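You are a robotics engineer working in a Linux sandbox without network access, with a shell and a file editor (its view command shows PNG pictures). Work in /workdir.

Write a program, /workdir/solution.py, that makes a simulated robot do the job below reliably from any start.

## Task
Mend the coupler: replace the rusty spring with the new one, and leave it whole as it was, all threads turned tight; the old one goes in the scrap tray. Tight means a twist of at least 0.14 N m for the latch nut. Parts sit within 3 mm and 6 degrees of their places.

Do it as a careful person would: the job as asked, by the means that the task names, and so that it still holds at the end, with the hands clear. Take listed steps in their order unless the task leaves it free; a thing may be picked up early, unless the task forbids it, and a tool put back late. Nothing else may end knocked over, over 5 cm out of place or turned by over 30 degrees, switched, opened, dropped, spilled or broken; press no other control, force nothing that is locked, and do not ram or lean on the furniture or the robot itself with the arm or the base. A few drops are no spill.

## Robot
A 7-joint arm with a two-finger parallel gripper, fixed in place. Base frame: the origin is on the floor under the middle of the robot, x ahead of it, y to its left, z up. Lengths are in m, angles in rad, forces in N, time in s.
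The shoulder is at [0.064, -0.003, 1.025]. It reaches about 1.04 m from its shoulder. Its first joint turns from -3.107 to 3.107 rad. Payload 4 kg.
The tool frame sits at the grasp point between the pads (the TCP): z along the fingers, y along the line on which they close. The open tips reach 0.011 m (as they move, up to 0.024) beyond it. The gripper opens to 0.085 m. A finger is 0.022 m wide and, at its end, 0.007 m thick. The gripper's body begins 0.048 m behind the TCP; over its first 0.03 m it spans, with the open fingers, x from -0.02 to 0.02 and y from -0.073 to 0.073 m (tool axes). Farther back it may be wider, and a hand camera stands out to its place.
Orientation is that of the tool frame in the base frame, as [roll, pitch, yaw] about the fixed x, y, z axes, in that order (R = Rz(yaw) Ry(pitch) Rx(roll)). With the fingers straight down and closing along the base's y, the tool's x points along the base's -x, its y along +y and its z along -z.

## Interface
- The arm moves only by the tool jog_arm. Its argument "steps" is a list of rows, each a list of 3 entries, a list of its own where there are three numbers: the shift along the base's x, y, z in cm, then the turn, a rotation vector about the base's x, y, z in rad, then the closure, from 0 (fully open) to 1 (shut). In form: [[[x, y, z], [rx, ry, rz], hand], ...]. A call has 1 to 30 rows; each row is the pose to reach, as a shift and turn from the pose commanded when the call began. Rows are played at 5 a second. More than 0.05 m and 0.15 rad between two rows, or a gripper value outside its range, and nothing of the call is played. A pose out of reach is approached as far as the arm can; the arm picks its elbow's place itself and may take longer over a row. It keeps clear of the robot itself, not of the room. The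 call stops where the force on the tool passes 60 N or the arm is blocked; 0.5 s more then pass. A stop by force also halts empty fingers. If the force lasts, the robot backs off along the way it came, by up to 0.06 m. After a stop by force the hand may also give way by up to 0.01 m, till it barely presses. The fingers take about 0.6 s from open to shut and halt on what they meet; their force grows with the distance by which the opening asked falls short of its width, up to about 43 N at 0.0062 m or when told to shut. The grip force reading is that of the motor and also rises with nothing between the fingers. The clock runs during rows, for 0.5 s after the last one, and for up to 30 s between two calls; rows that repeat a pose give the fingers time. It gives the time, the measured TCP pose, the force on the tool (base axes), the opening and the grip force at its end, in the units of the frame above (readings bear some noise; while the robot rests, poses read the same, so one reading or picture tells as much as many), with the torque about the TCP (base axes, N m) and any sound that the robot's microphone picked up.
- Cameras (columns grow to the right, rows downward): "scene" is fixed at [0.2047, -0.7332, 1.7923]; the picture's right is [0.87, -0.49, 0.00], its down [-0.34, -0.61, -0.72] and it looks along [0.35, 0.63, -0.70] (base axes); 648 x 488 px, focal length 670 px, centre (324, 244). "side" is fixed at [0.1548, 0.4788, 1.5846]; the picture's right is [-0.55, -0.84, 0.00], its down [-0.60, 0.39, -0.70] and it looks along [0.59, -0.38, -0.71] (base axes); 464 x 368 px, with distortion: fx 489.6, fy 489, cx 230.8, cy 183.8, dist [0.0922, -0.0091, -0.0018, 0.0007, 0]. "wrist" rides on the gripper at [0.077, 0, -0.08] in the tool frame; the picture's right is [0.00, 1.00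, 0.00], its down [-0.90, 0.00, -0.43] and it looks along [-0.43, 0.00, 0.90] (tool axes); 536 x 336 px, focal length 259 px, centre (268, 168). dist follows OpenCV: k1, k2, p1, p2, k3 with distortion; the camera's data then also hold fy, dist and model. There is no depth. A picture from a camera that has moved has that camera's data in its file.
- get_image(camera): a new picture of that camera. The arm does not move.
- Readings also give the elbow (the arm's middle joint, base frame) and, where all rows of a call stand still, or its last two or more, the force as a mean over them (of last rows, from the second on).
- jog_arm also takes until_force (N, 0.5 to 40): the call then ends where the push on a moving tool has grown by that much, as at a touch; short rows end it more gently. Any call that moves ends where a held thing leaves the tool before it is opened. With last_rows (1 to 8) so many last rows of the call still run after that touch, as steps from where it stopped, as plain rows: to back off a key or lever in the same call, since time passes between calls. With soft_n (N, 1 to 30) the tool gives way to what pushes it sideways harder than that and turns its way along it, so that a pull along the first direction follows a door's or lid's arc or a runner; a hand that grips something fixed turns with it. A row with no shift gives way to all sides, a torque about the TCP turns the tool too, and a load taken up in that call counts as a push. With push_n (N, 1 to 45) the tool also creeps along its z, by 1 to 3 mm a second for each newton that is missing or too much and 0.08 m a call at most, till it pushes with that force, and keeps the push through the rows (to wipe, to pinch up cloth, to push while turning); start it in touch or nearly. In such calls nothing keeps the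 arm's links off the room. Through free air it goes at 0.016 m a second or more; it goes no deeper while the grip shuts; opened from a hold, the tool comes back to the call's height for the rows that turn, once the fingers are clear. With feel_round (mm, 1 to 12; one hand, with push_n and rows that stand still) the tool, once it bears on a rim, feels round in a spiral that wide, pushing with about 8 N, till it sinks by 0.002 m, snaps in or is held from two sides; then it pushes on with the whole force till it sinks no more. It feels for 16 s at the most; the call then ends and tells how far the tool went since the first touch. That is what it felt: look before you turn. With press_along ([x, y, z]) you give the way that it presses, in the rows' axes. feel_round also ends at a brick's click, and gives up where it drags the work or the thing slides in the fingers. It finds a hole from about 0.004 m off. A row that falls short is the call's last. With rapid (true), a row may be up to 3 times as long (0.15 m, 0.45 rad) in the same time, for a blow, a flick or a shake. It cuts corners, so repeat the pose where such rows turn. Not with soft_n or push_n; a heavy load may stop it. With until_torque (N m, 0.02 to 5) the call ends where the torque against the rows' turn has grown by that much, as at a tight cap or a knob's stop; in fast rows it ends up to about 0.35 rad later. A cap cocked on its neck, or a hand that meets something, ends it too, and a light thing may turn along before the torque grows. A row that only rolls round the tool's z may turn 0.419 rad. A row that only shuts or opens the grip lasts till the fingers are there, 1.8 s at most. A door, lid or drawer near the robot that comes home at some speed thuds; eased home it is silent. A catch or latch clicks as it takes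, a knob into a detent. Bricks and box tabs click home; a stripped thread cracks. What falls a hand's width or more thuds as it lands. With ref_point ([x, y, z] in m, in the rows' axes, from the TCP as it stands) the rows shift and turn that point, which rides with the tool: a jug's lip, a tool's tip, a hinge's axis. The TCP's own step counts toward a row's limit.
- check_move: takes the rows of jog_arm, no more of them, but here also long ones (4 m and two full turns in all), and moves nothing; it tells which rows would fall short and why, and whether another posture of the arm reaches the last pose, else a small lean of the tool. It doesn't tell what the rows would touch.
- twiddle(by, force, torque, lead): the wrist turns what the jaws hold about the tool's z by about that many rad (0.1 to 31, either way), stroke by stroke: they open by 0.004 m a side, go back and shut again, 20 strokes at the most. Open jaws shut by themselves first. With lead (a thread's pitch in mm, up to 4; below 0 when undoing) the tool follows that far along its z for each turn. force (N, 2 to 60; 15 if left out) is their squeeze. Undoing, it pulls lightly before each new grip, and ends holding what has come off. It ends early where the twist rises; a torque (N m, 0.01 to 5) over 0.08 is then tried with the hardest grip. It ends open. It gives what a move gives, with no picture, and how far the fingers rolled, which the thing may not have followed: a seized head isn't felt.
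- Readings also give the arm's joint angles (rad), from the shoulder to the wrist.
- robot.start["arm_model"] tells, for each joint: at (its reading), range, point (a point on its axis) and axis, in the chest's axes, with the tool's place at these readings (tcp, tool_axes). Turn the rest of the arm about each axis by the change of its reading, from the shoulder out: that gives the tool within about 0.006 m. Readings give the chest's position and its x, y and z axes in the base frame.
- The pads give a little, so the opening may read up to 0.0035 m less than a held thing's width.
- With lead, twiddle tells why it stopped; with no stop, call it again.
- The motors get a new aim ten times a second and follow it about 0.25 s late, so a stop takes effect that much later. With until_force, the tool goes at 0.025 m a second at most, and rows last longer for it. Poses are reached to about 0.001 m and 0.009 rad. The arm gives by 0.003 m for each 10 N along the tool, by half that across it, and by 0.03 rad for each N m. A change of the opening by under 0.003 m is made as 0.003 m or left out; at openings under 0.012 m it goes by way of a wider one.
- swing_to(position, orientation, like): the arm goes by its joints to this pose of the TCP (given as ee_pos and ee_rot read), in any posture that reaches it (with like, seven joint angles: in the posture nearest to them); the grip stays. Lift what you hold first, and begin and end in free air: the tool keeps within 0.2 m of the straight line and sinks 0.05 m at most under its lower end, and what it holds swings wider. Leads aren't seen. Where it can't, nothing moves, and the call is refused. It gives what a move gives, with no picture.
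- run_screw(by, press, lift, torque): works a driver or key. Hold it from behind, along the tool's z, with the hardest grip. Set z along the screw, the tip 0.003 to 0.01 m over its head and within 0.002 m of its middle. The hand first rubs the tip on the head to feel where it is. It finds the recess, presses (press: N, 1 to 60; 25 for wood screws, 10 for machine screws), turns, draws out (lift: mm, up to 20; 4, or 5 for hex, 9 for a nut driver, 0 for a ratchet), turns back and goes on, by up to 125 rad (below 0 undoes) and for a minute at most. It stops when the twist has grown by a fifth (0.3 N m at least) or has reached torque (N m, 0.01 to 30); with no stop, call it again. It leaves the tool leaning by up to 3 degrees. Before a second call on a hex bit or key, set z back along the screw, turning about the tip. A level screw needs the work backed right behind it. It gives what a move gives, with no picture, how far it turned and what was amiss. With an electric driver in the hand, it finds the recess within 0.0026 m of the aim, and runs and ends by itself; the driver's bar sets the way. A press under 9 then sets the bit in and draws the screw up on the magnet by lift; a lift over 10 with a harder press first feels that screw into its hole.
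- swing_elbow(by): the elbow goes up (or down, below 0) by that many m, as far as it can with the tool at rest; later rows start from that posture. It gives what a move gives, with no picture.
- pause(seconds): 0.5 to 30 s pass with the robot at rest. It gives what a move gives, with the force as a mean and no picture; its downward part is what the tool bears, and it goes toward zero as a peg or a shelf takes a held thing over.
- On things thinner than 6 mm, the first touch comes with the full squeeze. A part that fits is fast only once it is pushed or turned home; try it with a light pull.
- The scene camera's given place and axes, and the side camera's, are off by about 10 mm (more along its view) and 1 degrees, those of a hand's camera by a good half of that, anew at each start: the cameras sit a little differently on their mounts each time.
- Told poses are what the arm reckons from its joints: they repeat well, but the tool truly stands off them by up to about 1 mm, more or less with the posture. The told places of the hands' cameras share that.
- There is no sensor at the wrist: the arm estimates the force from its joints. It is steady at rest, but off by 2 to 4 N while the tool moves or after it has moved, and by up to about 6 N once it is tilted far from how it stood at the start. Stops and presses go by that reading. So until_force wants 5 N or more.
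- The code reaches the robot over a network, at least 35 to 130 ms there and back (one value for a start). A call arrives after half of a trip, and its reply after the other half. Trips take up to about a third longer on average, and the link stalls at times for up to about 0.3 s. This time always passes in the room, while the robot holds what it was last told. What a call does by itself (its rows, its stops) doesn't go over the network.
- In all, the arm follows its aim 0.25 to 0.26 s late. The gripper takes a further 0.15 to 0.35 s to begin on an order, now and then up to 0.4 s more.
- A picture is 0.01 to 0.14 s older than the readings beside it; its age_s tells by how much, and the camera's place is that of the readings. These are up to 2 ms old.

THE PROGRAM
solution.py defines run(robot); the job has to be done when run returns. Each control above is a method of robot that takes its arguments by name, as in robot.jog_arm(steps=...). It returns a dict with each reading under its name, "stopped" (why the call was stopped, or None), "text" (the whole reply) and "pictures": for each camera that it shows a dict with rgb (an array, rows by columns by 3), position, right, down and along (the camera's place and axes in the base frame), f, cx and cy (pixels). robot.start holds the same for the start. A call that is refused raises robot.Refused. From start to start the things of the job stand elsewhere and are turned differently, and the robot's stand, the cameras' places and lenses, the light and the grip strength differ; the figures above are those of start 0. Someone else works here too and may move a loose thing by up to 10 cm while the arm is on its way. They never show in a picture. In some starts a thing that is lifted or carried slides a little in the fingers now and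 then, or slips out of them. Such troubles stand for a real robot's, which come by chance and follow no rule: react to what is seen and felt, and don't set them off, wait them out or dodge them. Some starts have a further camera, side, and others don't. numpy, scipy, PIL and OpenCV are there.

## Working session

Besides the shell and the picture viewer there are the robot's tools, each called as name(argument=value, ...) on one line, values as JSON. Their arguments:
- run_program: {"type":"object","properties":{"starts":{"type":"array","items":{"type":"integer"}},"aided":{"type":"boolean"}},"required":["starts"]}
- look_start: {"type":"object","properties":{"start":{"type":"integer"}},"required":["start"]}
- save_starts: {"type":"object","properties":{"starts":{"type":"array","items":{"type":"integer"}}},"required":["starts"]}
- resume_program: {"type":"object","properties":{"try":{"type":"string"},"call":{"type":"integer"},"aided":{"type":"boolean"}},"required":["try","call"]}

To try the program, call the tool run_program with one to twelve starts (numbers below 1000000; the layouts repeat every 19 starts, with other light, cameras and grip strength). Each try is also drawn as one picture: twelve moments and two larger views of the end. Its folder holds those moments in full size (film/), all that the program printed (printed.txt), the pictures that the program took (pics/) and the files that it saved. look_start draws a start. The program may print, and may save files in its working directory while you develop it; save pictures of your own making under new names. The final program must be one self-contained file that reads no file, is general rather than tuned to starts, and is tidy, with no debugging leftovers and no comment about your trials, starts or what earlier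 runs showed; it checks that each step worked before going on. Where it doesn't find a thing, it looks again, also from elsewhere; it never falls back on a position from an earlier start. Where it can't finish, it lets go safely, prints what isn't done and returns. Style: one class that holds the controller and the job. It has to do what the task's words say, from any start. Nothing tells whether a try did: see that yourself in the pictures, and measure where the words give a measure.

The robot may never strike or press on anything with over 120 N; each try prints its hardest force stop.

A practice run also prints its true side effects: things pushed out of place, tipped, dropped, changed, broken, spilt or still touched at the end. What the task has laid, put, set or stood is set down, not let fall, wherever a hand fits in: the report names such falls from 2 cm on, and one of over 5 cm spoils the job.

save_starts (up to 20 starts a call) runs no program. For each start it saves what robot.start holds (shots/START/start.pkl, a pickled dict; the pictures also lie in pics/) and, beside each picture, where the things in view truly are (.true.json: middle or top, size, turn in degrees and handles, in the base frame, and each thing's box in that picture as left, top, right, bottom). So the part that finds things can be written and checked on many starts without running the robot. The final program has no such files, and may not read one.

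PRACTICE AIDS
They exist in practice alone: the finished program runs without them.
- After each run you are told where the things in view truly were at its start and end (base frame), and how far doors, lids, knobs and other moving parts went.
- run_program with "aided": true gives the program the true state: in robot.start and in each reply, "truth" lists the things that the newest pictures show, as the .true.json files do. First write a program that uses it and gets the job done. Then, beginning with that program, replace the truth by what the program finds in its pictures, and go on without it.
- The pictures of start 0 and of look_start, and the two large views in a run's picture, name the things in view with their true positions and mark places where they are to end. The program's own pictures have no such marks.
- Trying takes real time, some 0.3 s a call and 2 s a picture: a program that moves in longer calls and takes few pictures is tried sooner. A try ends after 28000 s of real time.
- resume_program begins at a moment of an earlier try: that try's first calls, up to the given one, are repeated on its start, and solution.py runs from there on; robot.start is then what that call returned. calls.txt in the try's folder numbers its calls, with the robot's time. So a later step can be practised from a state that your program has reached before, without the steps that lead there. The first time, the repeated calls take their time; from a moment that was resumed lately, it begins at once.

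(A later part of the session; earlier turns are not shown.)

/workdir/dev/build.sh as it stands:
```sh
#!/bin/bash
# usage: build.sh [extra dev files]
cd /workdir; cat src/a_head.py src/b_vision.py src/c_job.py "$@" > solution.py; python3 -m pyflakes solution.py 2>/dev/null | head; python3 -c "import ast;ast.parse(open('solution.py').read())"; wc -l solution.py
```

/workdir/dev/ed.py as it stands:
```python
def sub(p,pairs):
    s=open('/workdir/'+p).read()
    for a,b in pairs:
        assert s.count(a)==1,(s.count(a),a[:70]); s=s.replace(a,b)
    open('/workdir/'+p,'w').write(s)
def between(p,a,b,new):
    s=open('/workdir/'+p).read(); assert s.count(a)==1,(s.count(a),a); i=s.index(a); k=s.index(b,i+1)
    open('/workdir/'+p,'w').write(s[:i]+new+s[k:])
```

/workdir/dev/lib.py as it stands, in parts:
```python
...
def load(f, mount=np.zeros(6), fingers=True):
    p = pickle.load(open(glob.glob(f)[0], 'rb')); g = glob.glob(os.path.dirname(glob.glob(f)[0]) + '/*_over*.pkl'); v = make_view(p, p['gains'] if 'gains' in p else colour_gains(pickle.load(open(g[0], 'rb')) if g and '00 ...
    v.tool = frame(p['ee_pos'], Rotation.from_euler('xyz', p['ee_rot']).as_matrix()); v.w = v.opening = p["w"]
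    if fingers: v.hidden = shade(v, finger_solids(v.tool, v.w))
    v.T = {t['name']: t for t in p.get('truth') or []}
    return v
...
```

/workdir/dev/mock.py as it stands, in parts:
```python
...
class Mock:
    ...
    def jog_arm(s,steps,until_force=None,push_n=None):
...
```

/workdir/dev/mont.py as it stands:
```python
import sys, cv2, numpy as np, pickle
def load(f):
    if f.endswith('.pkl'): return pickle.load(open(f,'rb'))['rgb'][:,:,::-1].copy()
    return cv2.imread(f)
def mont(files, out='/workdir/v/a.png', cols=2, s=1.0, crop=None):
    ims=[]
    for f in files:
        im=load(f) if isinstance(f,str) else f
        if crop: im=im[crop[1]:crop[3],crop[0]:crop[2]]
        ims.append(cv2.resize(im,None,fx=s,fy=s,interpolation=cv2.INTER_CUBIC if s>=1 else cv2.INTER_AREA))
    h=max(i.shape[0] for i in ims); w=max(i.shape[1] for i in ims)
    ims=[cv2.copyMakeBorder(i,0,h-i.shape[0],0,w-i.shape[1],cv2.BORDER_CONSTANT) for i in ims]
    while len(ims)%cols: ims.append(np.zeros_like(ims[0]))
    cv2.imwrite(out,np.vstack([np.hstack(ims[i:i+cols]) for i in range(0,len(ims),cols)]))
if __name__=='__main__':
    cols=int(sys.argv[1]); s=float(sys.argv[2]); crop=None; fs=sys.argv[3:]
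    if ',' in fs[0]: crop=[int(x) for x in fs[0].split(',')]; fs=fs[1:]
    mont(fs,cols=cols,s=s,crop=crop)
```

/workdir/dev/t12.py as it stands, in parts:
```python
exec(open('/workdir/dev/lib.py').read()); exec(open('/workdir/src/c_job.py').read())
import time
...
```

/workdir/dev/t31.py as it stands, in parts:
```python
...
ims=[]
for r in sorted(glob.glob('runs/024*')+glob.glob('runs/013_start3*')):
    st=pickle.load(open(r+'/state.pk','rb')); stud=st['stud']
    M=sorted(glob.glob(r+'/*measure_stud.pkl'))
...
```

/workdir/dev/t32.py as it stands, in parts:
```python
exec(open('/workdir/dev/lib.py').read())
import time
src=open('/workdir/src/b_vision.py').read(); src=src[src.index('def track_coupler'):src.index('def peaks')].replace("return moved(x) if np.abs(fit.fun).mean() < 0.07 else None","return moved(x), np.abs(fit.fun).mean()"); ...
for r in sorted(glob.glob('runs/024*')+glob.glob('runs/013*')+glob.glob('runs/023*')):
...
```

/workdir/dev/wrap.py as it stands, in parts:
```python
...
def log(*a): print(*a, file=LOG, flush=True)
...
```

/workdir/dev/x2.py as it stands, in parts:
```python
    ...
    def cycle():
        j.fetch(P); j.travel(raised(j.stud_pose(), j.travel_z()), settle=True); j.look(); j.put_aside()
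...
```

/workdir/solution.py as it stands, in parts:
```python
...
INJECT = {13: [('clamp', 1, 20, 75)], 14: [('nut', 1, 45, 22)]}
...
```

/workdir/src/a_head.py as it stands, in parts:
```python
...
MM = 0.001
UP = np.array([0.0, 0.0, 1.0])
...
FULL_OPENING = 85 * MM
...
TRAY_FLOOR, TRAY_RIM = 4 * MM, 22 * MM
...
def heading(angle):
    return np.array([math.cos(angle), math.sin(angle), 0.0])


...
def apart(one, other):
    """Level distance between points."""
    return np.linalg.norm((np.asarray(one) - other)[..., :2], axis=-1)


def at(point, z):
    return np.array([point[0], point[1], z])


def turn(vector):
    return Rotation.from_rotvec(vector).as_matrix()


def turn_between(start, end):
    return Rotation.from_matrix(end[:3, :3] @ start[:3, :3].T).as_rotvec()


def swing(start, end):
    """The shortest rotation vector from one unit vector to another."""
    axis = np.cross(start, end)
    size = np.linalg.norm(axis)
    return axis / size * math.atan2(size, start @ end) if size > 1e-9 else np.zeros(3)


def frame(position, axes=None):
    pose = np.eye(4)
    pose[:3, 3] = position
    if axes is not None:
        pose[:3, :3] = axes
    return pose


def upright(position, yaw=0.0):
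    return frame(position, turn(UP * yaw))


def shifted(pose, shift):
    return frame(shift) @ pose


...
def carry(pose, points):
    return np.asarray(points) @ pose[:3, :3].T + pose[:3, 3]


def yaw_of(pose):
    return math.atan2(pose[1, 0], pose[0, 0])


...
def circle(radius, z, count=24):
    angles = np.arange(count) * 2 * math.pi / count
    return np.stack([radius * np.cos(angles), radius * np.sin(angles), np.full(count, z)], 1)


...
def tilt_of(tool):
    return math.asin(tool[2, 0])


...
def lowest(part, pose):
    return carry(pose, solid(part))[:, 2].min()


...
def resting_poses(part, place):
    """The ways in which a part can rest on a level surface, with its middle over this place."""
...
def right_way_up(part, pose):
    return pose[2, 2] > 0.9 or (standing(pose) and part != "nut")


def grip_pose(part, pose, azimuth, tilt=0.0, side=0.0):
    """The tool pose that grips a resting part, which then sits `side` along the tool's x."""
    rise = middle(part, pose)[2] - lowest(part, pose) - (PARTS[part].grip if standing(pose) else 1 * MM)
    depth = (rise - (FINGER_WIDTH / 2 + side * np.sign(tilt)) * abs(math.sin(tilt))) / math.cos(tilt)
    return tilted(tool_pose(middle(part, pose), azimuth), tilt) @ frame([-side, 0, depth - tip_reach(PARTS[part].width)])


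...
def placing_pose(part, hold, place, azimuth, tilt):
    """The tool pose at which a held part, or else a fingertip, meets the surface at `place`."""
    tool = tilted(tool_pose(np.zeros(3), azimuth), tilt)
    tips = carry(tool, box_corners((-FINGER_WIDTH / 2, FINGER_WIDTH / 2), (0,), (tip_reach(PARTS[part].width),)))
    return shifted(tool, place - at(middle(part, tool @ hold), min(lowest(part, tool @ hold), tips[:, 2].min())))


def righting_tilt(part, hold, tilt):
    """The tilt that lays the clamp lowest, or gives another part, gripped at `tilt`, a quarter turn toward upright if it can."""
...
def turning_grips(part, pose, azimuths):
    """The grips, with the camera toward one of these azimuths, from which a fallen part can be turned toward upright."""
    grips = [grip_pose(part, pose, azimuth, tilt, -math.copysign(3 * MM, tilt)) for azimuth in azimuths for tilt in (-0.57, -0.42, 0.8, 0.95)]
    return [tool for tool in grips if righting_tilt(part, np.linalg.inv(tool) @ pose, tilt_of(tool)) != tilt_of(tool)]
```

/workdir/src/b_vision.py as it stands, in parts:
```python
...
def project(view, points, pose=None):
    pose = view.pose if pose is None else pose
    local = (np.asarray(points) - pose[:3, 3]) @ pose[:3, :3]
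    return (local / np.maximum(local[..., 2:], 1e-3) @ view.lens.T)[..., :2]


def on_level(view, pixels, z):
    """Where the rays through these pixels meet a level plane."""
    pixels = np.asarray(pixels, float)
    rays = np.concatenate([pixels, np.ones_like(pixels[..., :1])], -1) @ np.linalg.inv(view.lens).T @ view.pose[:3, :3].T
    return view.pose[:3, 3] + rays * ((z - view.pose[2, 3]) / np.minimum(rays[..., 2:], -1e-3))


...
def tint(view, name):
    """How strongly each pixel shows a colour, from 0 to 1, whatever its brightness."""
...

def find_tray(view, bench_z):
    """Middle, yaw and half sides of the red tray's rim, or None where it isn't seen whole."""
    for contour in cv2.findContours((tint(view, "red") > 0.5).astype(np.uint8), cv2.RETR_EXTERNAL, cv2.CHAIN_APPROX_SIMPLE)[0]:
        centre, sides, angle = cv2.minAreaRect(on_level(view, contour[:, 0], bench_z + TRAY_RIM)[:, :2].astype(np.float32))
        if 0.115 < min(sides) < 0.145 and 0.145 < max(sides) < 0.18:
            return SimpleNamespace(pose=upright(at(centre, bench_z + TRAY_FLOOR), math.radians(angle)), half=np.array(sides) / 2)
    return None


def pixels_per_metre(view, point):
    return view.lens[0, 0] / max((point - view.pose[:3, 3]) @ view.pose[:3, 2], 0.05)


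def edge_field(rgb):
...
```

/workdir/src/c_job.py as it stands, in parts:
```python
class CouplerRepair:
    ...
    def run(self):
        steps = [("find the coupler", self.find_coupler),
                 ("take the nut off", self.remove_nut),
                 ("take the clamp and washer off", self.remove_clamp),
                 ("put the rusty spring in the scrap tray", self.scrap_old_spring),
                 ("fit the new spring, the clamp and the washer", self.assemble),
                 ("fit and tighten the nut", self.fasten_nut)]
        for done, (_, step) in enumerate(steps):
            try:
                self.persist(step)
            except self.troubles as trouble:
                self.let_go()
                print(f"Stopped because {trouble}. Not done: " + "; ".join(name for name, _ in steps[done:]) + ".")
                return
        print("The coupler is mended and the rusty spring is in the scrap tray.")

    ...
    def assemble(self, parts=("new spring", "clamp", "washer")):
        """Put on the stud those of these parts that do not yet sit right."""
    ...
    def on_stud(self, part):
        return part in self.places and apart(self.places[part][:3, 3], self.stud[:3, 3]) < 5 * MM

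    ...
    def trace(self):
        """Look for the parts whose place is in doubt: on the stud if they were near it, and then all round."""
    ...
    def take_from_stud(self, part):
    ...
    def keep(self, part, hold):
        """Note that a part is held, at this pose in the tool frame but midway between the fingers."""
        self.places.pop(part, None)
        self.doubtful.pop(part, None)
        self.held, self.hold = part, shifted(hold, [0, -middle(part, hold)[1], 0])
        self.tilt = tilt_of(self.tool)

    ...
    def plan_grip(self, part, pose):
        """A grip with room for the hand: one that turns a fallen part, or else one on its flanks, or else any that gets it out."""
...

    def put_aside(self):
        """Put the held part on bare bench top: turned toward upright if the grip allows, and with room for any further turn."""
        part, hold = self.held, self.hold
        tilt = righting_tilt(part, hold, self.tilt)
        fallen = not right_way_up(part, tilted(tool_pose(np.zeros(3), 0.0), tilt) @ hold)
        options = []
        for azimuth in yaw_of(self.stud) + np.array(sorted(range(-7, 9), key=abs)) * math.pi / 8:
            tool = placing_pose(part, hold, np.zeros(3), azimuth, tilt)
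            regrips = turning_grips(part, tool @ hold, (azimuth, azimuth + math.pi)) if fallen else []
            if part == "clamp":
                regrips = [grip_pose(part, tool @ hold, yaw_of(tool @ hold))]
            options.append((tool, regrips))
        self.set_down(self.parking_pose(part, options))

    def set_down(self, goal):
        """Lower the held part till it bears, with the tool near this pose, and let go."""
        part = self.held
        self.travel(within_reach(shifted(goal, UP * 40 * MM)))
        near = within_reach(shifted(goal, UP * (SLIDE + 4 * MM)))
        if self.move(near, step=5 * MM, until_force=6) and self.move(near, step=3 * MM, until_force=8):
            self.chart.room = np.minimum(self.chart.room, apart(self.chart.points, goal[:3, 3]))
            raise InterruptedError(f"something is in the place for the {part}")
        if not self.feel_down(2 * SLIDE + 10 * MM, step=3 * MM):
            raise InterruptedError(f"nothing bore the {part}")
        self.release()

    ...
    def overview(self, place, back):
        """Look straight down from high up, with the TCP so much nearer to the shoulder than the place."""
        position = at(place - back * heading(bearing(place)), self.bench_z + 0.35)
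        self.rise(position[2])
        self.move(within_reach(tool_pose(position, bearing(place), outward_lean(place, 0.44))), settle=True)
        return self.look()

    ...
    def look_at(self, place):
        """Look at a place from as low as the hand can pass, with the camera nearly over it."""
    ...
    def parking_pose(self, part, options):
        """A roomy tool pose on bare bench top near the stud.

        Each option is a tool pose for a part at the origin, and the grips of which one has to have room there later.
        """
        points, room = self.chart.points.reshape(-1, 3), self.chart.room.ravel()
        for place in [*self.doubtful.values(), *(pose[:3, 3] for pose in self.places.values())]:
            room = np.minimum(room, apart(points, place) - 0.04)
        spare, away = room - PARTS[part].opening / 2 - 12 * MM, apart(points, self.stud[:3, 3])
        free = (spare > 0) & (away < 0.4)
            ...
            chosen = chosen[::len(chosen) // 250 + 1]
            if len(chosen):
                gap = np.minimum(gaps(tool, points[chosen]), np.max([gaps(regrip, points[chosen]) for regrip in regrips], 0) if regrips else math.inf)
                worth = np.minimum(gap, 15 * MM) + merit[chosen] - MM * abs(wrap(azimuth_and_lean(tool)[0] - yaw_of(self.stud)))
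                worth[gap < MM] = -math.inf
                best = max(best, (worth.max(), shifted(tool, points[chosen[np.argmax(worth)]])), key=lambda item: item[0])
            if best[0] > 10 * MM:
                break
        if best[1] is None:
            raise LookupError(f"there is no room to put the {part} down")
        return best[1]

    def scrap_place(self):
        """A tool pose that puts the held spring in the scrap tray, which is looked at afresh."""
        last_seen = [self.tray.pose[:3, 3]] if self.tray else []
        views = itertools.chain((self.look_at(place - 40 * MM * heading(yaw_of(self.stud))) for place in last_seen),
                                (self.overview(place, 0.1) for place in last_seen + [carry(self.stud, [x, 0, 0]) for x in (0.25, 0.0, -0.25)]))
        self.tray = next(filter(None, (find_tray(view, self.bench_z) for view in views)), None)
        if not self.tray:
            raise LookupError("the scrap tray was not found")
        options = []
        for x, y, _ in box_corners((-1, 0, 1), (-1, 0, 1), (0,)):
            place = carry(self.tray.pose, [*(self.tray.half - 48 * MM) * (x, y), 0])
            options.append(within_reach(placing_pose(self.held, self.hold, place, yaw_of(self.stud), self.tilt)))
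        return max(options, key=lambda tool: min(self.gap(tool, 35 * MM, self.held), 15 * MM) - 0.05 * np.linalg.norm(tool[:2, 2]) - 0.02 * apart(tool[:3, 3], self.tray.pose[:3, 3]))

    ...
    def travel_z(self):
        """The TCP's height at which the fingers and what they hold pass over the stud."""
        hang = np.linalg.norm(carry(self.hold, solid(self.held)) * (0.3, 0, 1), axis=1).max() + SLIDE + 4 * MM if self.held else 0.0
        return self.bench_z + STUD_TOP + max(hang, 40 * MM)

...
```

View /workdir/v/a.png

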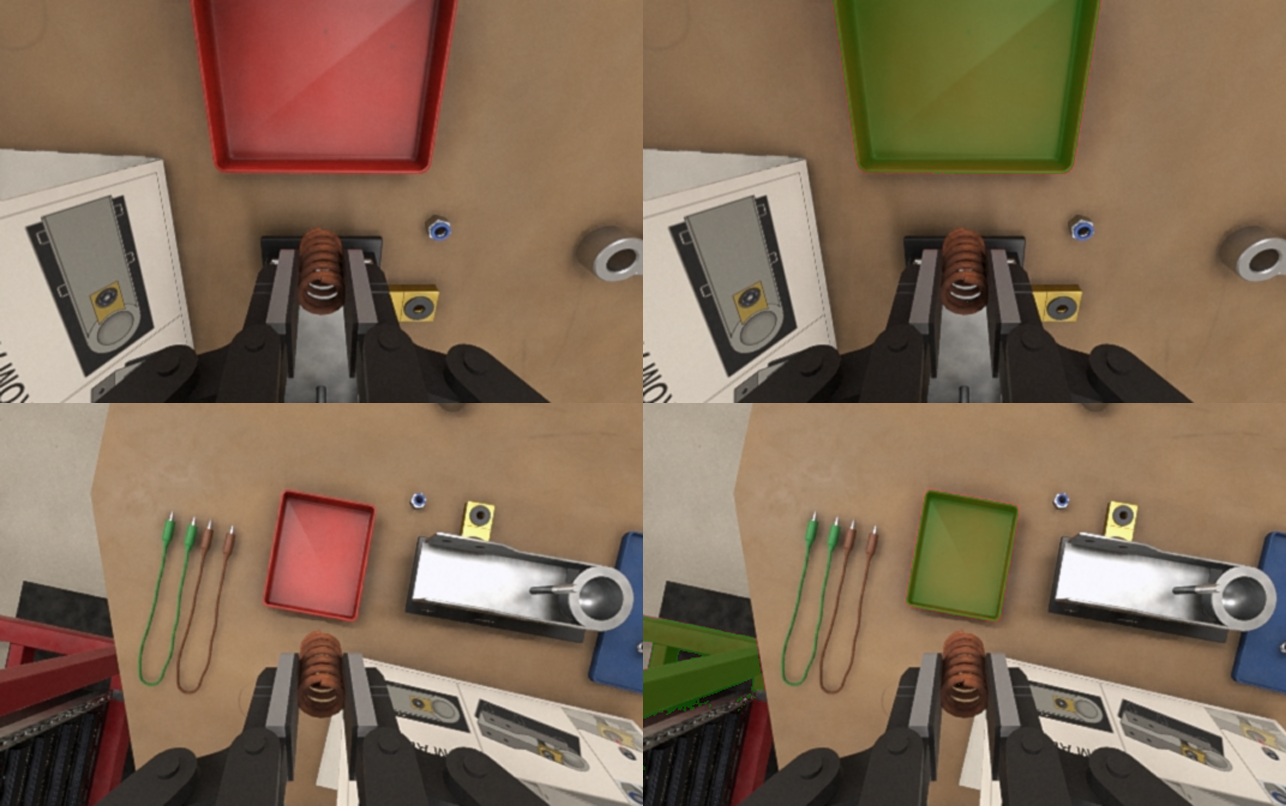

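```bash
cd /workdir && cat > /tmp/e.py <<'EOF'
exec(open('/workdir/dev/ed.py').read())
J='src/c_job.py'; V='src/b_vision.py'
between(V,"def find_tray(","def pixels_per_metre(",'''def find_tray(view, bench_z):
    """Middle, yaw and half sides of the red tray's rim, or None where it isn't seen whole and amid bench top."""
    for contour in cv2.findContours((tint(view, "red") > 0.5).astype(np.uint8), cv2.RETR_EXTERNAL, cv2.CHAIN_APPROX_SIMPLE)[0]:
        rim = on_level(view, contour[:, 0], bench_z + TRAY_RIM)[:, :2].astype(np.float32)
        centre, sides, angle = cv2.minAreaRect(rim)
        if 0.115 < min(sides) < 0.145 and 0.145 < max(sides) < 0.18 and cv2.contourArea(rim) > 0.75 * np.prod(sides):
            around = project(view, at(centre, bench_z) + circle(0.11, 0))
            if map_coordinates(tint(view, "bench"), around.T[::-1], order=0, cval=0.5).mean() > 0.45:
                return SimpleNamespace(pose=upright(at(centre, bench_z + TRAY_FLOOR), math.radians(angle)), half=np.array(sides) / 2)
    return None


''')
sub(J,[("(self.look_at(place - 40 * MM * heading(yaw_of(self.stud))) for place in last_seen)","(self.look_at(place) for place in last_seen)")])
EOF
python3 /tmp/e.py; cat > dev/t33.py <<'EOF'
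exec(open('/workdir/dev/lib.py').read())
for f in sorted(glob.glob('runs/0*/*overview.pkl')+glob.glob('runs/0*/*scrap_place.pkl')):
    try: v=load(f)
    except Exception as e: continue
    t=find_tray(v,.74); T=v.T.get('scrap tray'); out=[]
    for c in cv2.findContours((tint(v,"red")>0.5).astype(np.uint8),cv2.RETR_EXTERNAL,cv2.CHAIN_APPROX_SIMPLE)[0]:
        rim=on_level(v,c[:,0],.762)[:,:2].astype(np.float32); ce,s,a=cv2.minAreaRect(rim)
        if .115<min(s)<.145 and .145<max(s)<.18:
            out.append('%s f%.2f b%.2f'%('T' if T and apart(at(ce,0),T['centre'])<.03 else 'X' if T else '?',cv2.contourArea(rim)/np.prod(s),map_coordinates(tint(v,"bench"),project(v,at(ce,.74)+circle(.11,0)).T[::-1],order=0,cval=.5).mean()))
    if out: print(f[5:-4].replace('start','')[:14],*out,end=' | ')
EOF
python3 dev/t33.py
```

```text
009_38/000_ove ? f0.93 b0.67 | 009_38/001_ove ? f0.96 b0.90 | 009_39/000_ove ? f0.96 b0.86 | 009_39/001_ove ? f0.96 b0.92 | 009_39/004_ove ? f0.96 b0.83 | 009_39/005_ove ? f0.96 b0.96 | 009_39/013_scr T f0.86 b0.71 | 009_42/001_ove T f0.96 b0.92 | 009_42/009_scr T f0.96 b0.80 | 009_44/000_ove T f0.96 b0.81 | 009_44/001_ove ? f0.94 b0.92 | 010_38/005_scr T f0.86 b0.77 | 010_38/029_ove T f0.91 b0.71 | 011_38/000_ove ? f0.93 b0.67 | 011_38/001_ove ? f0.96 b0.92 | 011_38/033_ove T f0.97 b0.88 | 011_38/037_ove T f0.96 b0.88 | 011_38/040_ove T f0.96 b0.88 | 011_38/042_ove T f0.97 b0.96 | 011_38/043_ove T f0.90 b0.71 | 011_44/000_ove T f0.95 b0.75 | 011_44/001_ove ? f0.95 b0.93 | 011_44/036_ove ? f0.95 b0.88 | 011_44/038_ove T f0.96 b0.92 | 011_44/039_ove T f0.95 b0.76 | 011_58/000_ove T f0.96 b0.79 | 011_58/001_ove ? f0.95 b0.80 | 011_58/035_ove ? f0.95 b0.88 | 011_58/039_ove ? f0.96 b0.88 | 011_58/043_ove ? f0.95 b0.88 | 011_58/047_ove ? f0.96 b0.88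 | 011_58/051_ove ? f0.95 b0.86 | 011_58/054_ove ? f0.95 b0.88 | 011_58/058_ove ? f0.96 b0.88 | 011_58/062_ove ? f0.96 b0.88 | 011_58/066_ove ? f0.95 b0.75 | 011_59/000_ove ? f0.96 b0.83 | 011_59/001_ove ? f0.74 b0.71 | 011_59/033_ove ? f0.95 b0.80 | 011_59/035_ove T f0.97 b0.96 | 011_59/036_ove ? f0.96 b0.86 | 011_60/000_ove ? f0.96 b0.92 | 011_60/001_ove ? f0.96 b0.89 | 011_60/034_ove ? f0.96 b0.92 | 011_60/035_ove ? f0.96 b0.92 | 011_62/000_ove T f0.81 b0.61 | 011_62/001_ove ? f0.96 b0.90 | 011_62/033_ove T f0.96 b0.92 | 011_62/037_ove T f0.96 b0.91 | 011_62/041_ove T f0.96 b0.92 | 011_62/045_ove T f0.96 b0.92 | 011_62/049_ove T f0.96 b0.91 | 011_62/051_ove T f0.97 b0.96 | 011_62/053_ove T f0.96 b0.91 | 011_62/057_ove T f0.96 b0.92 | 011_62/061_ove T f0.96 b0.91 | 011_62/065_ove T f0.96 b0.90 | 011_62/069_ove T f0.96 b0.92 | 011_62/072_ove T f0.96 b0.92 | 011_62/076_ove T f0.96 b0.92 | 011_62/080_ove T f0.96 b0.90 | 011_62/081_ove ? f0.64 b0.38 | 011_62/084_ove T f0.96 b0.90 | 011_62/088_ove T f0.96 b0.91 | 011_62/091_ove T f0.96 b0.92 | 011_62/095_ove T f0.96 b0.92 | 011_62/099_ove T f0.96 b0.92 | 011_62/103_ove T f0.96 b0.92 | 011_62/107_ove T f0.96 b0.91 | 011_62/110_ove T f0.96 b0.91 | 011_62/114_ove T f0.96 b0.91 | 011_62/118_ove T f0.96 b0.92 | 011_62/122_ove T f0.96 b0.91 | 011_62/126_ove T f0.96 b0.92 | 011_62/128_ove T f0.91 b0.62 | 011_65/000_ove ? f0.74 b0.62 | 011_65/001_ove ? f0.97 b0.92 | 011_65/033_ove T f0.96 b0.88 | 011_65/036_ove T f0.96 b0.89 | 011_65/039_ove T f0.96 b0.89 | 011_65/041_ove T f0.97 b0.96 | 011_65/042_ove T f0.89 b0.65 | 011_68/001_ove ? f0.96 b0.82 | 011_68/033_ove ? f0.96 b0.84 | 011_68/035_ove T f0.97 b0.88 | 011_68/036_ove T f0.97 b0.67 | 012_0/000_over T f0.95 b0.71 | 012_0/001_over ? f0.96 b0.91 | 012_0/008_over T f0.91 b0.71 |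 012_0/029_over T f0.91 b0.67 | 012_0/034_over T f0.91 b0.71 | 012_0/049_over T f0.90 b0.67 | 012_0/057_over T f0.96 b0.88 | 012_0/059_over T f0.97 b0.96 | 012_59/000_ove ? f0.96 b0.83 | 012_59/001_ove ? f0.73 b0.71 | 012_59/008_ove ? f0.97 b0.87 | 012_59/019_ove ? f0.96 b0.91 | 012_59/024_ove ? f0.97 b0.89 | 012_60/000_ove ? f0.96 b0.92 | 012_60/001_ove ? f0.96 b0.86 | 012_65/000_ove ? f0.74 b0.62 | 012_65/001_ove ? f0.96 b0.92 | 012_65/008_ove T f0.89 b0.67 | 012_65/020_ove T f0.89 b0.67 | 012_65/027_ove T f0.88 b0.67 | 013_2/005_over ? f0.63 b0.70 | 013_2/020_over T f0.96 b0.85 | 013_2/021_over ? f0.63 b0.67 | 013_2/028_over T f0.96 b0.86 | 013_2/029_over ? f0.63 b0.67 | 013_3/000_over ? f0.96 b0.92 | 013_3/001_over ? f0.95 b0.89 | 013_3/004_scra T f0.91 b0.83 | 013_38/000_ove ? f0.93 b0.67 | 013_38/001_ove ? f0.96 b0.88 | 013_38/004_scr T f0.85 b0.77 | 013_44/000_ove T f0.95 b0.75 | 013_44/001_ove ? f0.95 b0.92 | 016_3/011_over ? f0.96 b0.92 | 016_3/013_over T f0.97 b0.98 | 021_3/011_over ? f0.96 b0.92 | 022_3/014_over ? f0.96 b0.92 | 022_3/016_over T f0.97 b0.98 | 024_2/032_scra T f0.96 b0.71 | 024_44/000_ove T f0.95 b0.75 | 024_44/001_ove ? f0.95 b0.92 | 024_44/004_scr T f0.86 b0.82 | 024_44/026_ove ? f0.95 b0.88 | 024_58/000_ove T f0.95 b0.79 | 024_58/001_ove ? f0.95 b0.82 | 024_58/004_scr T f0.84 b0.77 | 024_58/023_ove ? f0.96 b0.88 | 024_58/025_ove T f0.96 b0.96 | 024_58/039_ove ? f0.96 b0.88 | 024_58/041_ove T f0.96 b0.96 | 024_58/054_ove ? f0.96 b0.88 | 024_58/056_ove T f0.96 b0.96 | 024_66/000_ove ? f0.96 b0.79 | 024_66/001_ove ? f0.96 b0.83 | 024_66/016_scr T f0.85 b0.83 | 024_66/044_ove ? f0.96 b0.88 | 024_66/046_ove T f0.97 b0.99 | 024_66/057_ove ? f0.96 b0.88 | 024_66/059_ove T f0.97 b1.00 | 024_66/071_ove ? f0.96 b0.88 | 024_66/073_ove T f0.97 b1.00 | 024_66/085_ove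 ? f0.96 b0.88 | 024_66/087_ove T f0.97 b1.00 | 026_105/001_ov T f0.96 b0.92 | 026_105/006_ov X f0.67 b0.33 T f0.97 b0.96 | 026_105/011_ov ? f0.91 b0.88 | 026_108/000_ov ? f0.96 b0.83 | 026_108/001_ov ? f0.87 b0.79 | 026_108/015_sc T f0.90 b0.73 | 026_109/000_ov T f0.97 b0.91 | 026_109/001_ov ? f0.96 b0.83 | 026_109/012_sc T f0.88 b0.83 | 026_99/001_ove T f0.96 b0.83 | 026_99/006_ove T f0.97 b0.92 | 
```

```bash
cd /workdir && awk '/INJECT/{f=1} /== remove_clamp/{f=0} f' runs/026_start109/log.txt | cut -c1-190 | head -5; echo; grep -v "pic \|rise<\|grip<" runs/026_start109/log.txt | awk '/INJECT/{f=1} /== assemble/{f=0} f' | cut -c1-170 | sed -E 's/ q [-0-9. ]{15,20}/ /' | head -48
```

```text
!! INJECT nut 45 22
 248.2 set_down<put_aside [657.4  83.1 896.1] az -174 lean 1 F [1.6, -1.5, 0.5] w 18.8/41.5N q -0.7 0.6 1.3 2.8   IN [ 0.4  0.  10.1] 0
 250.8 set_down<put_aside [657.1  83.5 895.9] az -174 lean 0 F [1.9, -1.1, 0.6] w 0.0/33.8N q -0.7 0.6 1.3 2.8   IN [ 0.1  0.4 98.9] 0
!! the nut slipped out of the fingers
 252.0 grip<let_go [657.1  83.5 895.9] az -174 lean 0 F [2.0, -1.1, 0.6] w 12.0/0.1N q -0.7 0.6 1.3 2.8  

!! INJECT nut 45 22
 248.2 set_down<put_aside [657.4  83.1 896.1] az -174 lean 1 F [1.6, -1.5, 0.5] w 18.8/41.5N IN [ 0.4  0.  10.1] 0
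 250.8 set_down<put_aside [657.1  83.5 895.9] az -174 lean 0 F [1.9, -1.1, 0.6] w 0.0/33.8N IN [ 0.1  0.4 98.9] 0
!! the nut slipped out of the fingers
 255.8 look_at_stud<trace [659.5  32.4 896.7] az 66 lean 0 F [-1.4, -2.3, -1.0] w 12.0/0.1N 
 258.6 seek<locate [647.9  65.5 896.1] az 66 lean 0 F [-0.3, -2.5, -0.5] w 60.4/0.0N 
      sight nut 0.77 [ 44.5  22.7 -60. ] up1 0.38 [ -8.6  26.2 -11.5] up0 0.36 [ 15.6   2.1 -57.5] up0 true (array([ 44.8,  22.1, -59.4]), 0)
      settle nut [ 44.5  22.7 -67. ] yaw 54.0
== remove_clamp
 262.1 pick<take_from_stud [658.6  32.9 894.1] az 66 lean 0 F [0.0, -0.7, -1.8] w 50.4/0.1N 
 264.6 pick<take_from_stud [659.2  33.  847.2] az 66 lean 0 F [0.7, -0.4, -0.5] w 50.4/0.0N 
      moved latch washer [0.659, 0.032, 0.838] -> [0.659, 0.033, 0.871] 67.0 0
 268.7 lift_off<take_from_stud [659.1  33.3 880.8] az 66 lean 0 F [0.9, -0.7, -5.1] w 38.0/42.3N IN [-10.1   0.   17.9] 0
      moved latch washer [0.659, 0.033, 0.871] -> [0.659, 0.033, 0.888] 67.0 0
 269.9 lift_off<take_from_stud [658.9  33.2 897.9] az 66 lean 0 F [0.0, -0.6, -4.7] w 38.0/41.7N IN [-9.9  0.2 17.9] 0
      moved latch washer [0.659, 0.033, 0.888] -> [0.551, 0.096, 0.794] 67.0 1
 272.5 set_down<put_aside [551.1  96.4 803.9] az 66 lean 0 F [-1.4, -1.2, -1.1] w 38.0/41.3N IN [-10.3   0.1  17.9] 1
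      moved latch washer [0.551, 0.096, 0.794] -> [0.551, 0.096, 0.767] 67.0 1
 274.2 set_down<put_aside [550.4  96.4 777.6] az 66 lean 0 F [1.9, -1.1, -0.3] w 38.0/41.6N IN [-9.9  0.8 17.6] 1
      moved latch washer [0.551, 0.096, 0.767] -> [0.551, 0.095, 0.757] 66.0 5
 276.0 feel_down<set_down [551.2  96.4 767.6] az 66 lean 0 F [0.4, -1.6, 0.9] w 38.0/42.4N stopped in row 6: the force on the tool changed by IN [-10.
      moved latch washer [0.551, 0.095, 0.757] -> [0.551, 0.096, 0.753] 66.0 0
== scrap_old_spring
 280.2 seek<locate [648.7  64.7 896.1] az 66 lean 0 F [0.3, -0.7, -1.0] w 50.4/0.0N 
      sight nut 0.79 [ 44.5  23.  -60. ] up1 0.49 [-61.3   6.5 -48.5] up0 0.44 [-61.3   8.3 -48.5] up0 true (array([ 44.8,  22.1, -59.4]), 0)
      settle nut [ 44.5  23.  -67. ] yaw 54.0
      plan False
 287.6 drag<take [662.3  80.3 836.9] az -24 lean 0 F [-0.4, -0.9, -1.1] w 0.0/33.3N 
 289.5 feel_down<drag [662.3  80.1 827.9] az -24 lean 0 F [0.1, -0.1, 0.6] w 0.0/32.0N stopped in row 6: the force on the tool changed by
      moved latch nut [0.657, 0.083, 0.797] -> [0.696, 0.114, 0.797] 156.0 1
 291.8 drag<take [702.8 111.6 827.6] az -24 lean 0 F [-2.4, -2.8, 8.0] w 0.0/32.0N 
 297.8 seek<locate [687.6  97.1 895.9] az 66 lean 0 F [1.3, -1.8, 0.2] w 42.3/0.0N 
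      sight nut 0.83 [ 88.6  -0.  -60. ] up1 0.34 [139.1 -36.5 -60. ] up-1 0.32 [139.7 -16.  -60. ] up-1 true (array([ 89. ,  -0.9, -59.4]), 0)
      settle nut [ 88.6  -0.  -67. ] yaw 54.0
      plan az 90 tilt 0.00 side 0 room 14.8
 303.9 take<gather [695.5 113.9 840.9] az 156 lean 0 F [0.0, -0.9, 0.0] w 42.8/0.2N 
      close nut [ 0.8 -0.6 -0.6]
      plan az -90 tilt 0.00 side 0 room 13.0
 309.3 pick<take [696.2 113.5 896.2] az 7 lean 0 F [-0.2, -0.6, -1.4] w 32.4/0.0N 
 311.4 pick<take [696.5 113.9 840.8] az -24 lean 0 F [0.2, -1.1, 0.6] w 32.4/0.0N 
 313.2 pick<take [696.8 113.6 815.4] az -24 lean 0 F [1.2, -0.5, 1.4] w 32.4/0.0N 
 319.2 set_down<put_aside [751.7 -67.  805.5] az 66 lean 0 F [0.4, -0.5, -0.4] w 22.0/41.7N IN [-1.2 -0.3 18.5] 0
 321.0 set_down<put_aside [750.6 -67.1 779.2] az 66 lean 0 F [0.7, -1.1, 0.3] w 22.0/41.9N IN [-1.  -0.3 18.2] 0
 323.2 feel_down<set_down [751.  -66.9 765.5] az 66 lean 0 F [0.5, -1.1, 1.5] w 22.0/41.9N stopped in row 8: the force on the tool changed by IN [-1. 
 327.5 look_at_stud<trace [659.2  33.1 896.7] az 66 lean 0 F [1.6, -1.1, -0.1] w 33.5/0.1N 
 330.4 seek<locate [742.7 -85.6 895.7] az 66 lean 0 F [1.4, -0.5, 0.1] w 60.8/0.0N 
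      sight nut 0.91 [ -54.5 -124.  -110. ] up1 0.46 [-59.3   1.3 -48.5] up0 0.44 [ -0.3  16.1 -60. ] up-1 true (array([ -55. , -125.1, -109.4]), 0)
      settle nut [ -54.5 -124.  -117. ] yaw 24.0
```

```bash
cd /workdir && cat > dev/t34.py <<'EOF'
exec(open('/workdir/dev/lib.py').read()); exec(open('/workdir/src/c_job.py').read())
import time
class J(CouplerRepair):
    def __init__(s,r):
        s.__dict__.update(pickle.load(open(r+'/state.pk','rb'))); s.doubtful={}; s.misses=[]; s.held=None
    def set_down(s,goal):
        part=s.held; pose=goal@s.hold; z=pose[:3,2]; zz=np.sign(z[2])*UP if abs(z[2])>.7 else at(z,0)/np.linalg.norm(z[:2]); pose=frame(pose[:3,3],turn(swing(z,zz))@pose[:3,:3])
        s.places[part]=shifted(pose,UP*(s.bench_z-lowest(part,pose))); s.held=None
rng=np.random.default_rng(0)
for r in sorted(glob.glob('runs/02[46]*')+glob.glob('runs/013_start3*')):
    out=[]
    for xy in ([.02,.09],[0,-.09],[.07,0]):
        j=J(r); j.places.pop('nut'); part='nut'
        place=carry(j.stud,[*xy,-.117 if xy[1] else -.067]); j.places[part]=resting_poses(part,place)[4]; o=''
        for k in range(6):
            pose=j.places[part]; g=j.plan_grip(part,pose)
            if g is None: o+=' nogrip'; break
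            o+=' up%.0f/%.1f'%(pose[2,2],tilt_of(g))
            if pose[2,2]>.9: break
            j.tool=g; j.keep(part,np.linalg.inv(g)@pose)
            try: j.put_aside()
            except LookupError: o+=' nopark'; break
        out.append(o)
    print(r[5:],*out,sep=' |',flush=True)
EOF
time python3 dev/t34.py
```

```text
013_start3 | up-1/0.1 up-1/-0.4 up0/-0.4 up1/-0.5 | up-1/0.1 up-1/-0.4 up0/-0.4 up1/0.6 | up-1/0.0 up-1/-0.4 up-0/-0.4 up1/-0.5
013_start38 | up-1/0.0 up-1/-0.4 up0/-0.4 up1/0.0 | up-1/-0.4 up0/-0.4 up1/0.0 | up-1/0.0 up-1/-0.4 up0/-0.4 up1/0.0
024_start2 | up-1/0.0 up-1/-0.4 nopark | up-1/0.0 up-1/-0.4 nopark | up-1/0.0 up-1/-0.4 nopark
024_start44 | up-1/0.1 up-1/-0.4 up0/-0.4 up1/0.2 | up-1/0.0 up-1/-0.4 up0/-0.4 up1/0.2 | up-1/0.0 up-1/-0.4 up0/-0.4 up1/0.2
024_start58 | up-1/0.0 up-1/-0.4 up0/-0.4 up1/-0.2 | up-1/0.0 up-1/-0.4 up0/-0.4 up1/0.2 | up-1/0.0 up-1/-0.4 up0/-0.4 up1/-0.2
024_start66 | up-1/-0.6 up0/-0.4 up1/0.5 | up-1/0.0 up-1/-0.4 up-0/-0.4 up1/0.5 | up-1/0.0 up-1/-0.4 up-0/-0.4 up1/0.5
Still running in the background as job /tmp/bash_jobs.1000/38a4df77efa4 (pid 8180).
```

```bash
sleep 120; cat /tmp/bash_jobs.1000/38a4df77efa4/stdout | tail -n +7; kill -- -$(cat /tmp/bash_jobs.1000/38a4df77efa4/pid); nproc; uptime
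```

```text
026_start105 | up-1/0.0 up-1/-0.4 nopark | up-1/0.0 up-1/-0.4 nopark | up-1/0.0 up-1/-0.4 nopark
2
 23:13:37 up 14:24,  0 users,  load average: 1.00, 0.94, 0.57
```

```bash
cd /workdir && cat > /tmp/e.py <<'EOF'
exec(open('/workdir/dev/ed.py').read())
J='src/c_job.py'
between(J,"    def put_aside(self):","    def set_down(self, goal):",'''    def put_aside(self):
        """Put the held part on bare bench top: turned toward upright if the grip allows, and if it can be, with room for any further turn."""
        part, hold = self.held, self.hold
        turned = righting_tilt(part, hold, self.tilt)
        for tilt, look_ahead in ((turned, True), (turned, False), (self.tilt, False)):
            options = []
            for azimuth in yaw_of(self.stud) + np.array(sorted(range(-7, 9), key=abs)) * math.pi / 8:
                tool = placing_pose(part, hold, np.zeros(3), azimuth, tilt)
                options.append((tool, next_grips(part, tool @ hold, azimuth) if look_ahead else []))
            goal = self.parking_pose(part, options)
            if goal is not None:
                return self.set_down(goal)
        raise LookupError(f"there is no room to put the {part} down")

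''')
sub(J,[("""        if best[1] is None:
            raise LookupError(f"there is no room to put the {part} down")
        return best[1]
""","""        return best[1]
"""),
('"""A roomy tool pose on bare bench top near the stud.','"""A roomy tool pose on bare bench top near the stud, or None.')])
s=open('/workdir/src/a_head.py').read().rstrip('\n')+'''


def next_grips(part, pose, azimuth):
    """The grips of which one will be needed for a part that is put down in this pose, with the camera toward `azimuth`."""
    if part == "clamp":
        return [grip_pose(part, pose, yaw_of(pose))]
    return [] if right_way_up(part, pose) else turning_grips(part, pose, (azimuth, azimuth + math.pi))

'''
open('/workdir/src/a_head.py','w').write(s)
EOF
python3 /tmp/e.py; sed -i "s#for r in sorted(glob.glob('runs/02\[46\]\*')+glob.glob('runs/013_start3\*')):#for r in sys.argv[1:]:#; s#for xy in (\[.02,.09\],\[0,-.09\],\[.07,0\]):#for xy in ([.02,.09],):#; s#for k in range(6):#for k in range(8):#" dev/t34.py; (time python3 dev/t34.py runs/024_start2 & python3 dev/t34.py runs/026_start105; wait) 2>&1 | grep -v "^$\|user\|sys"
```

```text
024_start2 | up-1/0.0 up-1/-0.4 up0/0.3 up0/0.0 up0/-0.4 up1/0.3
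real	0m29.682s
026_start105 | up-1/0.0 up-1/-0.4 up0/0.8 up-0/-0.4 up1/-0.3
```

```bash
cd /workdir && cat > dev/cyc.py <<'EOF'
# Random drops on the move, over repeated cycles of the job, for practising the recoveries.
class Cyc(Dev):
    rng = None; armed = None; budget = 0
    def persist(self, step, *a, **k):
        if self.rng is None and self.stud is not None: self.rng = np.random.default_rng(int(abs(self.stud[0, 3] * 1e6)) + SEED)
        self.budget = 1 if self.rng is not None and self.rng.random() < CHANCE.get(step.__name__, 0.5) else 0
        self.victim = self.rng.choice(['new spring', 'new spring', 'clamp']) if step.__name__ == 'assemble' else None
        return super().persist(step, *a, **k)
    def keep(self, part, hold):
        super().keep(part, hold); self.armed = None
        if self.budget and self.victim in (None, part):
            off = apart(self.tool[:3, 3], self.stud[:3, 3]) < 0.015
            self.armed = (off, self.rng.uniform(-20, 60) * MM if off else self.rng.uniform(30, 150) * MM)
    def jog(self, poses, **options):
        if self.held and self.armed and not options and len(poses) > 1:
            off, d = self.armed
            hits = [k for k, p in enumerate(poses) if (apart(p[:3, 3], self.stud[:3, 3]) > d) == off and p[2, 3] > self.travel_z() - 0.01]
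            if hits:
                k = hits[0]; self.armed = None; self.budget = 0
                log('!! INJECT', self.held, carry(np.linalg.inv(self.stud), poses[k][:3, 3]) * 1000)
                loose = 1 - (self.reading['gripper_width'] + 0.0015 + 0.001 * ('spring' in self.held)) / FULL_OPENING
                poses = (poses + [poses[-1]] * 3)[:k + 3]
                rows = [[(100 * (p[:3, 3] - self.aim[:3, 3])).tolist(), turn_between(self.aim, p).tolist(), 1.0 if i < k - 1 else loose] for i, p in enumerate(poses)]
                stop = self.note(self.robot.jog_arm(steps=rows)); self.aim = self.tool if stop else poses[-1]
                self.opening = 0.0; super().jog([self.aim])
                if self.held: raise InterruptedError('injection without a drop')
        return super().jog(poses, **options)
    def fasten_nut(self): self.assemble(('new spring', 'clamp', 'washer', 'nut'))
    def spring_off(self):
        self.trace()
        if self.on_stud('new spring'): self.take_from_stud('new spring'); self.put_aside()
    def run(self):
        try:
            for step in (self.find_coupler, self.remove_nut, self.remove_clamp, self.scrap_old_spring, self.assemble, self.fasten_nut): self.persist(step)
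            for step in itertools.cycle((self.remove_nut, self.remove_clamp, self.spring_off, self.assemble, self.fasten_nut)):
                if self.reading['time_s'] > UNTIL: break
                self.persist(step)
            print('cycles done')
        except self.troubles as e: log(traceback.format_exc()[-600:]); print('FAILED', e)
    def note(self, reading):
        if reading['time_s'] > UNTIL + 120: raise SystemError('time')
        return super().note(reading)
def run(robot):
    with contextlib.redirect_stdout(io.StringIO()) as out:
        try: Cyc(robot).run()
        except SystemError: print('time')
        except Exception: log(traceback.format_exc()); print('CRASH', traceback.format_exc()[-300:])
    log(out.getvalue()); print(out.getvalue().replace('Trying again, since the ', '').replace(' slipped out of the fingers.', ' slip').replace('\n', '; '))
EOF
cat > dev/plan.py <<'EOF'
SEED = 1; UNTIL = 850
CHANCE = {'remove_nut': 0.7, 'remove_clamp': 0.5, 'scrap_old_spring': 0.7, 'assemble': 0.9, 'fasten_nut': 0.6, 'spring_off': 0.5}
EOF
dev/build.sh dev/wrap.py dev/plan.py dev/cyc.py
```

```text
1857 solution.py
```

run_program(starts=[111,112,113,102], aided=true)

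```text
start 111: the program ran to its end; ended at 566 s after 222 calls; force stops 0; side effects: none; picture: runs/027_start111/film.png
truly, at the start (base frame, m): ball coupler middle [0.677, 0.046, 0.798], turned 71.0 degrees; new spring middle [0.605, -0.18, 0.761], turned 90.0 degrees; ball clamp middle [0.667, 0.018, 0.83], turned 71.0 degrees; latch washer middle [0.67, 0.027, 0.837], turned 71.0 degrees; latch nut middle [0.67, 0.027, 0.846], turned 71.0 degrees; rusty spring middle [0.67, 0.027, 0.807], turned 71.0 degrees; scrap top [0.669, 0.32, 0.744], turned 95.0 degrees; coupler leaflet middle [0.398, 0.055, 0.873], turned 87.0 degrees
truly, at the end (base frame, m): ball coupler middle [0.677, 0.046, 0.798], turned 71.0 degrees; new spring middle [0.605, -0.18, 0.761], turned 90.0 degrees; ball clamp middle [0.567, 0.19, 0.746], turned 7.0 degrees; latch washer middle [0.514, 0.13, 0.742], turned -51.0 degrees; latch nut middle [0.595, 0.039, 0.747], turned -4.0 degrees; rusty spring middle [0.671, 0.027, 0.807], turned 39.0 degrees; scrap top [0.669, 0.32, 0.744], turned 95.0 degrees; scrap tray middle [0.669, 0.32, 0.754], turned 95.0 degrees; leg eye middle [0.93, 0.18, 0.752], turned 85.0 degrees; brown bullet plug middle [0.623, 0.449, 0.746], turned -90.0 degrees; coupler leaflet middle [0.405, 0.001, 0.874], turned 84.0 degrees; brown bullet plug middle [0.623, 0.481, 0.746], turned -90.0 degrees; green bullet plug middle [0.623, 0.504, 0.746], turned -90.0 degrees; brown test lead middle [0.496, 0.465, 0.742]; green bullet plug middle [0.623, 0.536, 0.746], turned -90.0 degrees; latch parts tray middle [0.65, -0.2, 0.746], turned 90.0 degrees
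nut slip; clamp slip; clamp slip; arm was held up (out of reach).; arm was held up (out of reach).; arm was held up (out of reach).; arm was held up (stopped in row 12: the arm was blocked (upper arm on something outside); the commanded pose is now the measured one).; arm was held up (stopped in row 12: the arm was blocked (upper arm on something outside); the commanded pose is now the measured one).; washer has left its place on the clamp.; arm was held up (out of reach).; FAILED the arm was held up (out of reach);

start 112: the program ran to its end; ended at 879 s after 389 calls; force stops 0; side effects: none; picture: runs/027_start112/film.png
truly, at the start (base frame, m): ball coupler middle [0.648, 0.151, 0.798], turned 78.0 degrees; new spring middle [0.584, -0.09, 0.761], turned 93.0 degrees; ball clamp middle [0.642, 0.122, 0.83], turned 78.0 degrees; latch washer middle [0.644, 0.132, 0.837], turned 78.0 degrees; latch nut middle [0.644, 0.132, 0.846], turned 78.0 degrees; rusty spring middle [0.644, 0.132, 0.807], turned 78.0 degrees; scrap top [0.629, 0.428, 0.744], turned 103.0 degrees; blue test lead middle [0.496, -0.25, 0.742]; yellow test lead middle [0.496, -0.305, 0.742]; white test lead middle [0.496, -0.36, 0.742]; blue bullet plug middle [0.623, -0.234, 0.746], turned -90.0 degrees; blue bullet plug middle [0.623, -0.266, 0.746], turned -90.0 degrees; latch parts tray middle [0.63, -0.107, 0.746], turned 93.0 degrees
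truly, at the end (base frame, m): ball coupler middle [0.648, 0.151, 0.798], turned 78.0 degrees; new spring middle [0.644, 0.132, 0.807], turned 93.0 degrees; ball clamp middle [0.642, 0.123, 0.83], turned 78.0 degrees; latch washer middle [0.644, 0.132, 0.838], turned 171.0 degrees; latch nut middle [0.745, 0.125, 0.747], turned 37.0 degrees; rusty spring middle [0.629, 0.428, 0.761], turned 78.0 degrees; scrap top [0.629, 0.428, 0.744], turned 103.0 degrees; coupler leaflet middle [0.385, 0.159, 0.873], turned 91.0 degrees; latch parts tray middle [0.63, -0.107, 0.746], turned 93.0 degrees; scrap tray middle [0.629, 0.428, 0.754], turned 103.0 degrees; leg eye middle [0.93, 0.28, 0.752], turned 85.0 degrees; blue bullet plug middle [0.623, -0.234, 0.746], turned -90.0 degrees; blue bullet plug middle [0.623, -0.266, 0.746], turned -90.0 degrees; blue test lead middle [0.496, -0.25, 0.742]; brown bullet plug middle [0.623, 0.549, 0.746], turned -90.0 degrees; yellow bullet plug middle [0.623, -0.289, 0.746], turned -90.0 degrees
clamp slip; washer has left its place on the clamp.; nut slip; nut slip; clamp slip; washer has left its place on the clamp.; cycles done;

start 113: the program ran to its end; ended at 878 s after 408 calls; force stops 0; side effects: none; picture: runs/027_start113/film.png
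truly, at the start (base frame, m): ball coupler middle [0.675, 0.273, 0.798], turned 106.0 degrees; new spring middle [0.599, 0.017, 0.761], turned 98.0 degrees; ball clamp middle [0.683, 0.245, 0.83], turned 106.0 degrees; latch washer middle [0.681, 0.254, 0.837], turned 106.0 degrees; latch nut middle [0.681, 0.254, 0.846], turned 106.0 degrees; rusty spring middle [0.681, 0.254, 0.807], turned 106.0 degrees; scrap top [0.652, 0.52, 0.744], turned 83.0 degrees; coupler leaflet middle [0.404, 0.276, 0.873], turned 87.0 degrees
truly, at the end (base frame, m): ball coupler middle [0.675, 0.273, 0.798], turned 106.0 degrees; new spring middle [0.681, 0.255, 0.807], turned 41.0 degrees; ball clamp middle [0.683, 0.246, 0.83], turned 105.0 degrees; latch washer middle [0.681, 0.254, 0.838], turned 91.0 degrees; latch nut middle [0.681, 0.254, 0.855], turned -164.0 degrees; rusty spring middle [0.62, 0.509, 0.761], turned 105.0 degrees; scrap top [0.652, 0.52, 0.744], turned 83.0 degrees; coupler leaflet middle [0.404, 0.276, 0.873], turned 87.0 degrees; latch parts tray middle [0.647, 0.004, 0.746], turned 98.0 degrees; scrap tray middle [0.652, 0.52, 0.754], turned 83.0 degrees; leg eye middle [0.93, 0.38, 0.752], turned 85.0 degrees; blue bullet plug middle [0.623, -0.134, 0.746], turned -90.0 degrees; brown bullet plug middle [0.623, 0.649, 0.746], turned -90.0 degrees; blue bullet plug middle [0.623, -0.166, 0.746], turned -90.0 degrees
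nut slip; clamp slip; clamp slip; washer has left its place on the clamp.; nut slip; new spring slip; nut slip; cycles done;

start 102: the program ran to its end; ended at 402 s after 106 calls; force stops 0; side effects: none; picture: runs/027_start102/film.png
truly, at the start (base frame, m): ball coupler middle [0.511, -0.481, 0.798], turned 43.0 degrees; new spring middle [0.286, -0.627, 0.761], turned 59.0 degrees; ball clamp middle [0.489, -0.501, 0.83], turned 43.0 degrees; latch washer middle [0.496, -0.495, 0.837], turned 43.0 degrees; latch nut middle [0.496, -0.495, 0.846], turned 43.0 degrees; rusty spring middle [0.496, -0.495, 0.807], turned 43.0 degrees; scrap top [0.666, -0.284, 0.744], turned 41.0 degrees; coupler leaflet middle [0.308, -0.319, 0.873], turned 47.0 degrees
truly, at the end (base frame, m): ball coupler middle [0.511, -0.481, 0.798], turned 43.0 degrees; new spring middle [0.286, -0.627, 0.761], turned 59.0 degrees; ball clamp middle [0.369, -0.458, 0.746], turned -25.0 degrees; latch washer middle [0.378, -0.463, 0.753], turned -24.0 degrees; latch nut middle [0.472, -0.499, 0.8], turned -116.0 degrees; rusty spring middle [0.665, -0.284, 0.761], turned 41.0 degrees; scrap top [0.666, -0.284, 0.744], turned 41.0 degrees; coupler leaflet middle [0.308, -0.319, 0.873], turned 47.0 degrees; scrap tray middle [0.666, -0.284, 0.754], turned 41.0 degrees; leg eye middle [0.785, -0.601, 0.752], turned 40.0 degrees; latch parts tray middle [0.314, -0.667, 0.746], turned 59.0 degrees; brown bullet plug middle [0.758, -0.194, 0.746], turned -135.0 degrees; brown bullet plug middle [0.781, -0.171, 0.746], turned -135.0 degrees; brown test lead middle [0.68, -0.093, 0.742]; green bullet plug middle [0.797, -0.155, 0.746], turned -135.0 degrees
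nut slip; FAILED the hand has no room to take the nut;
```

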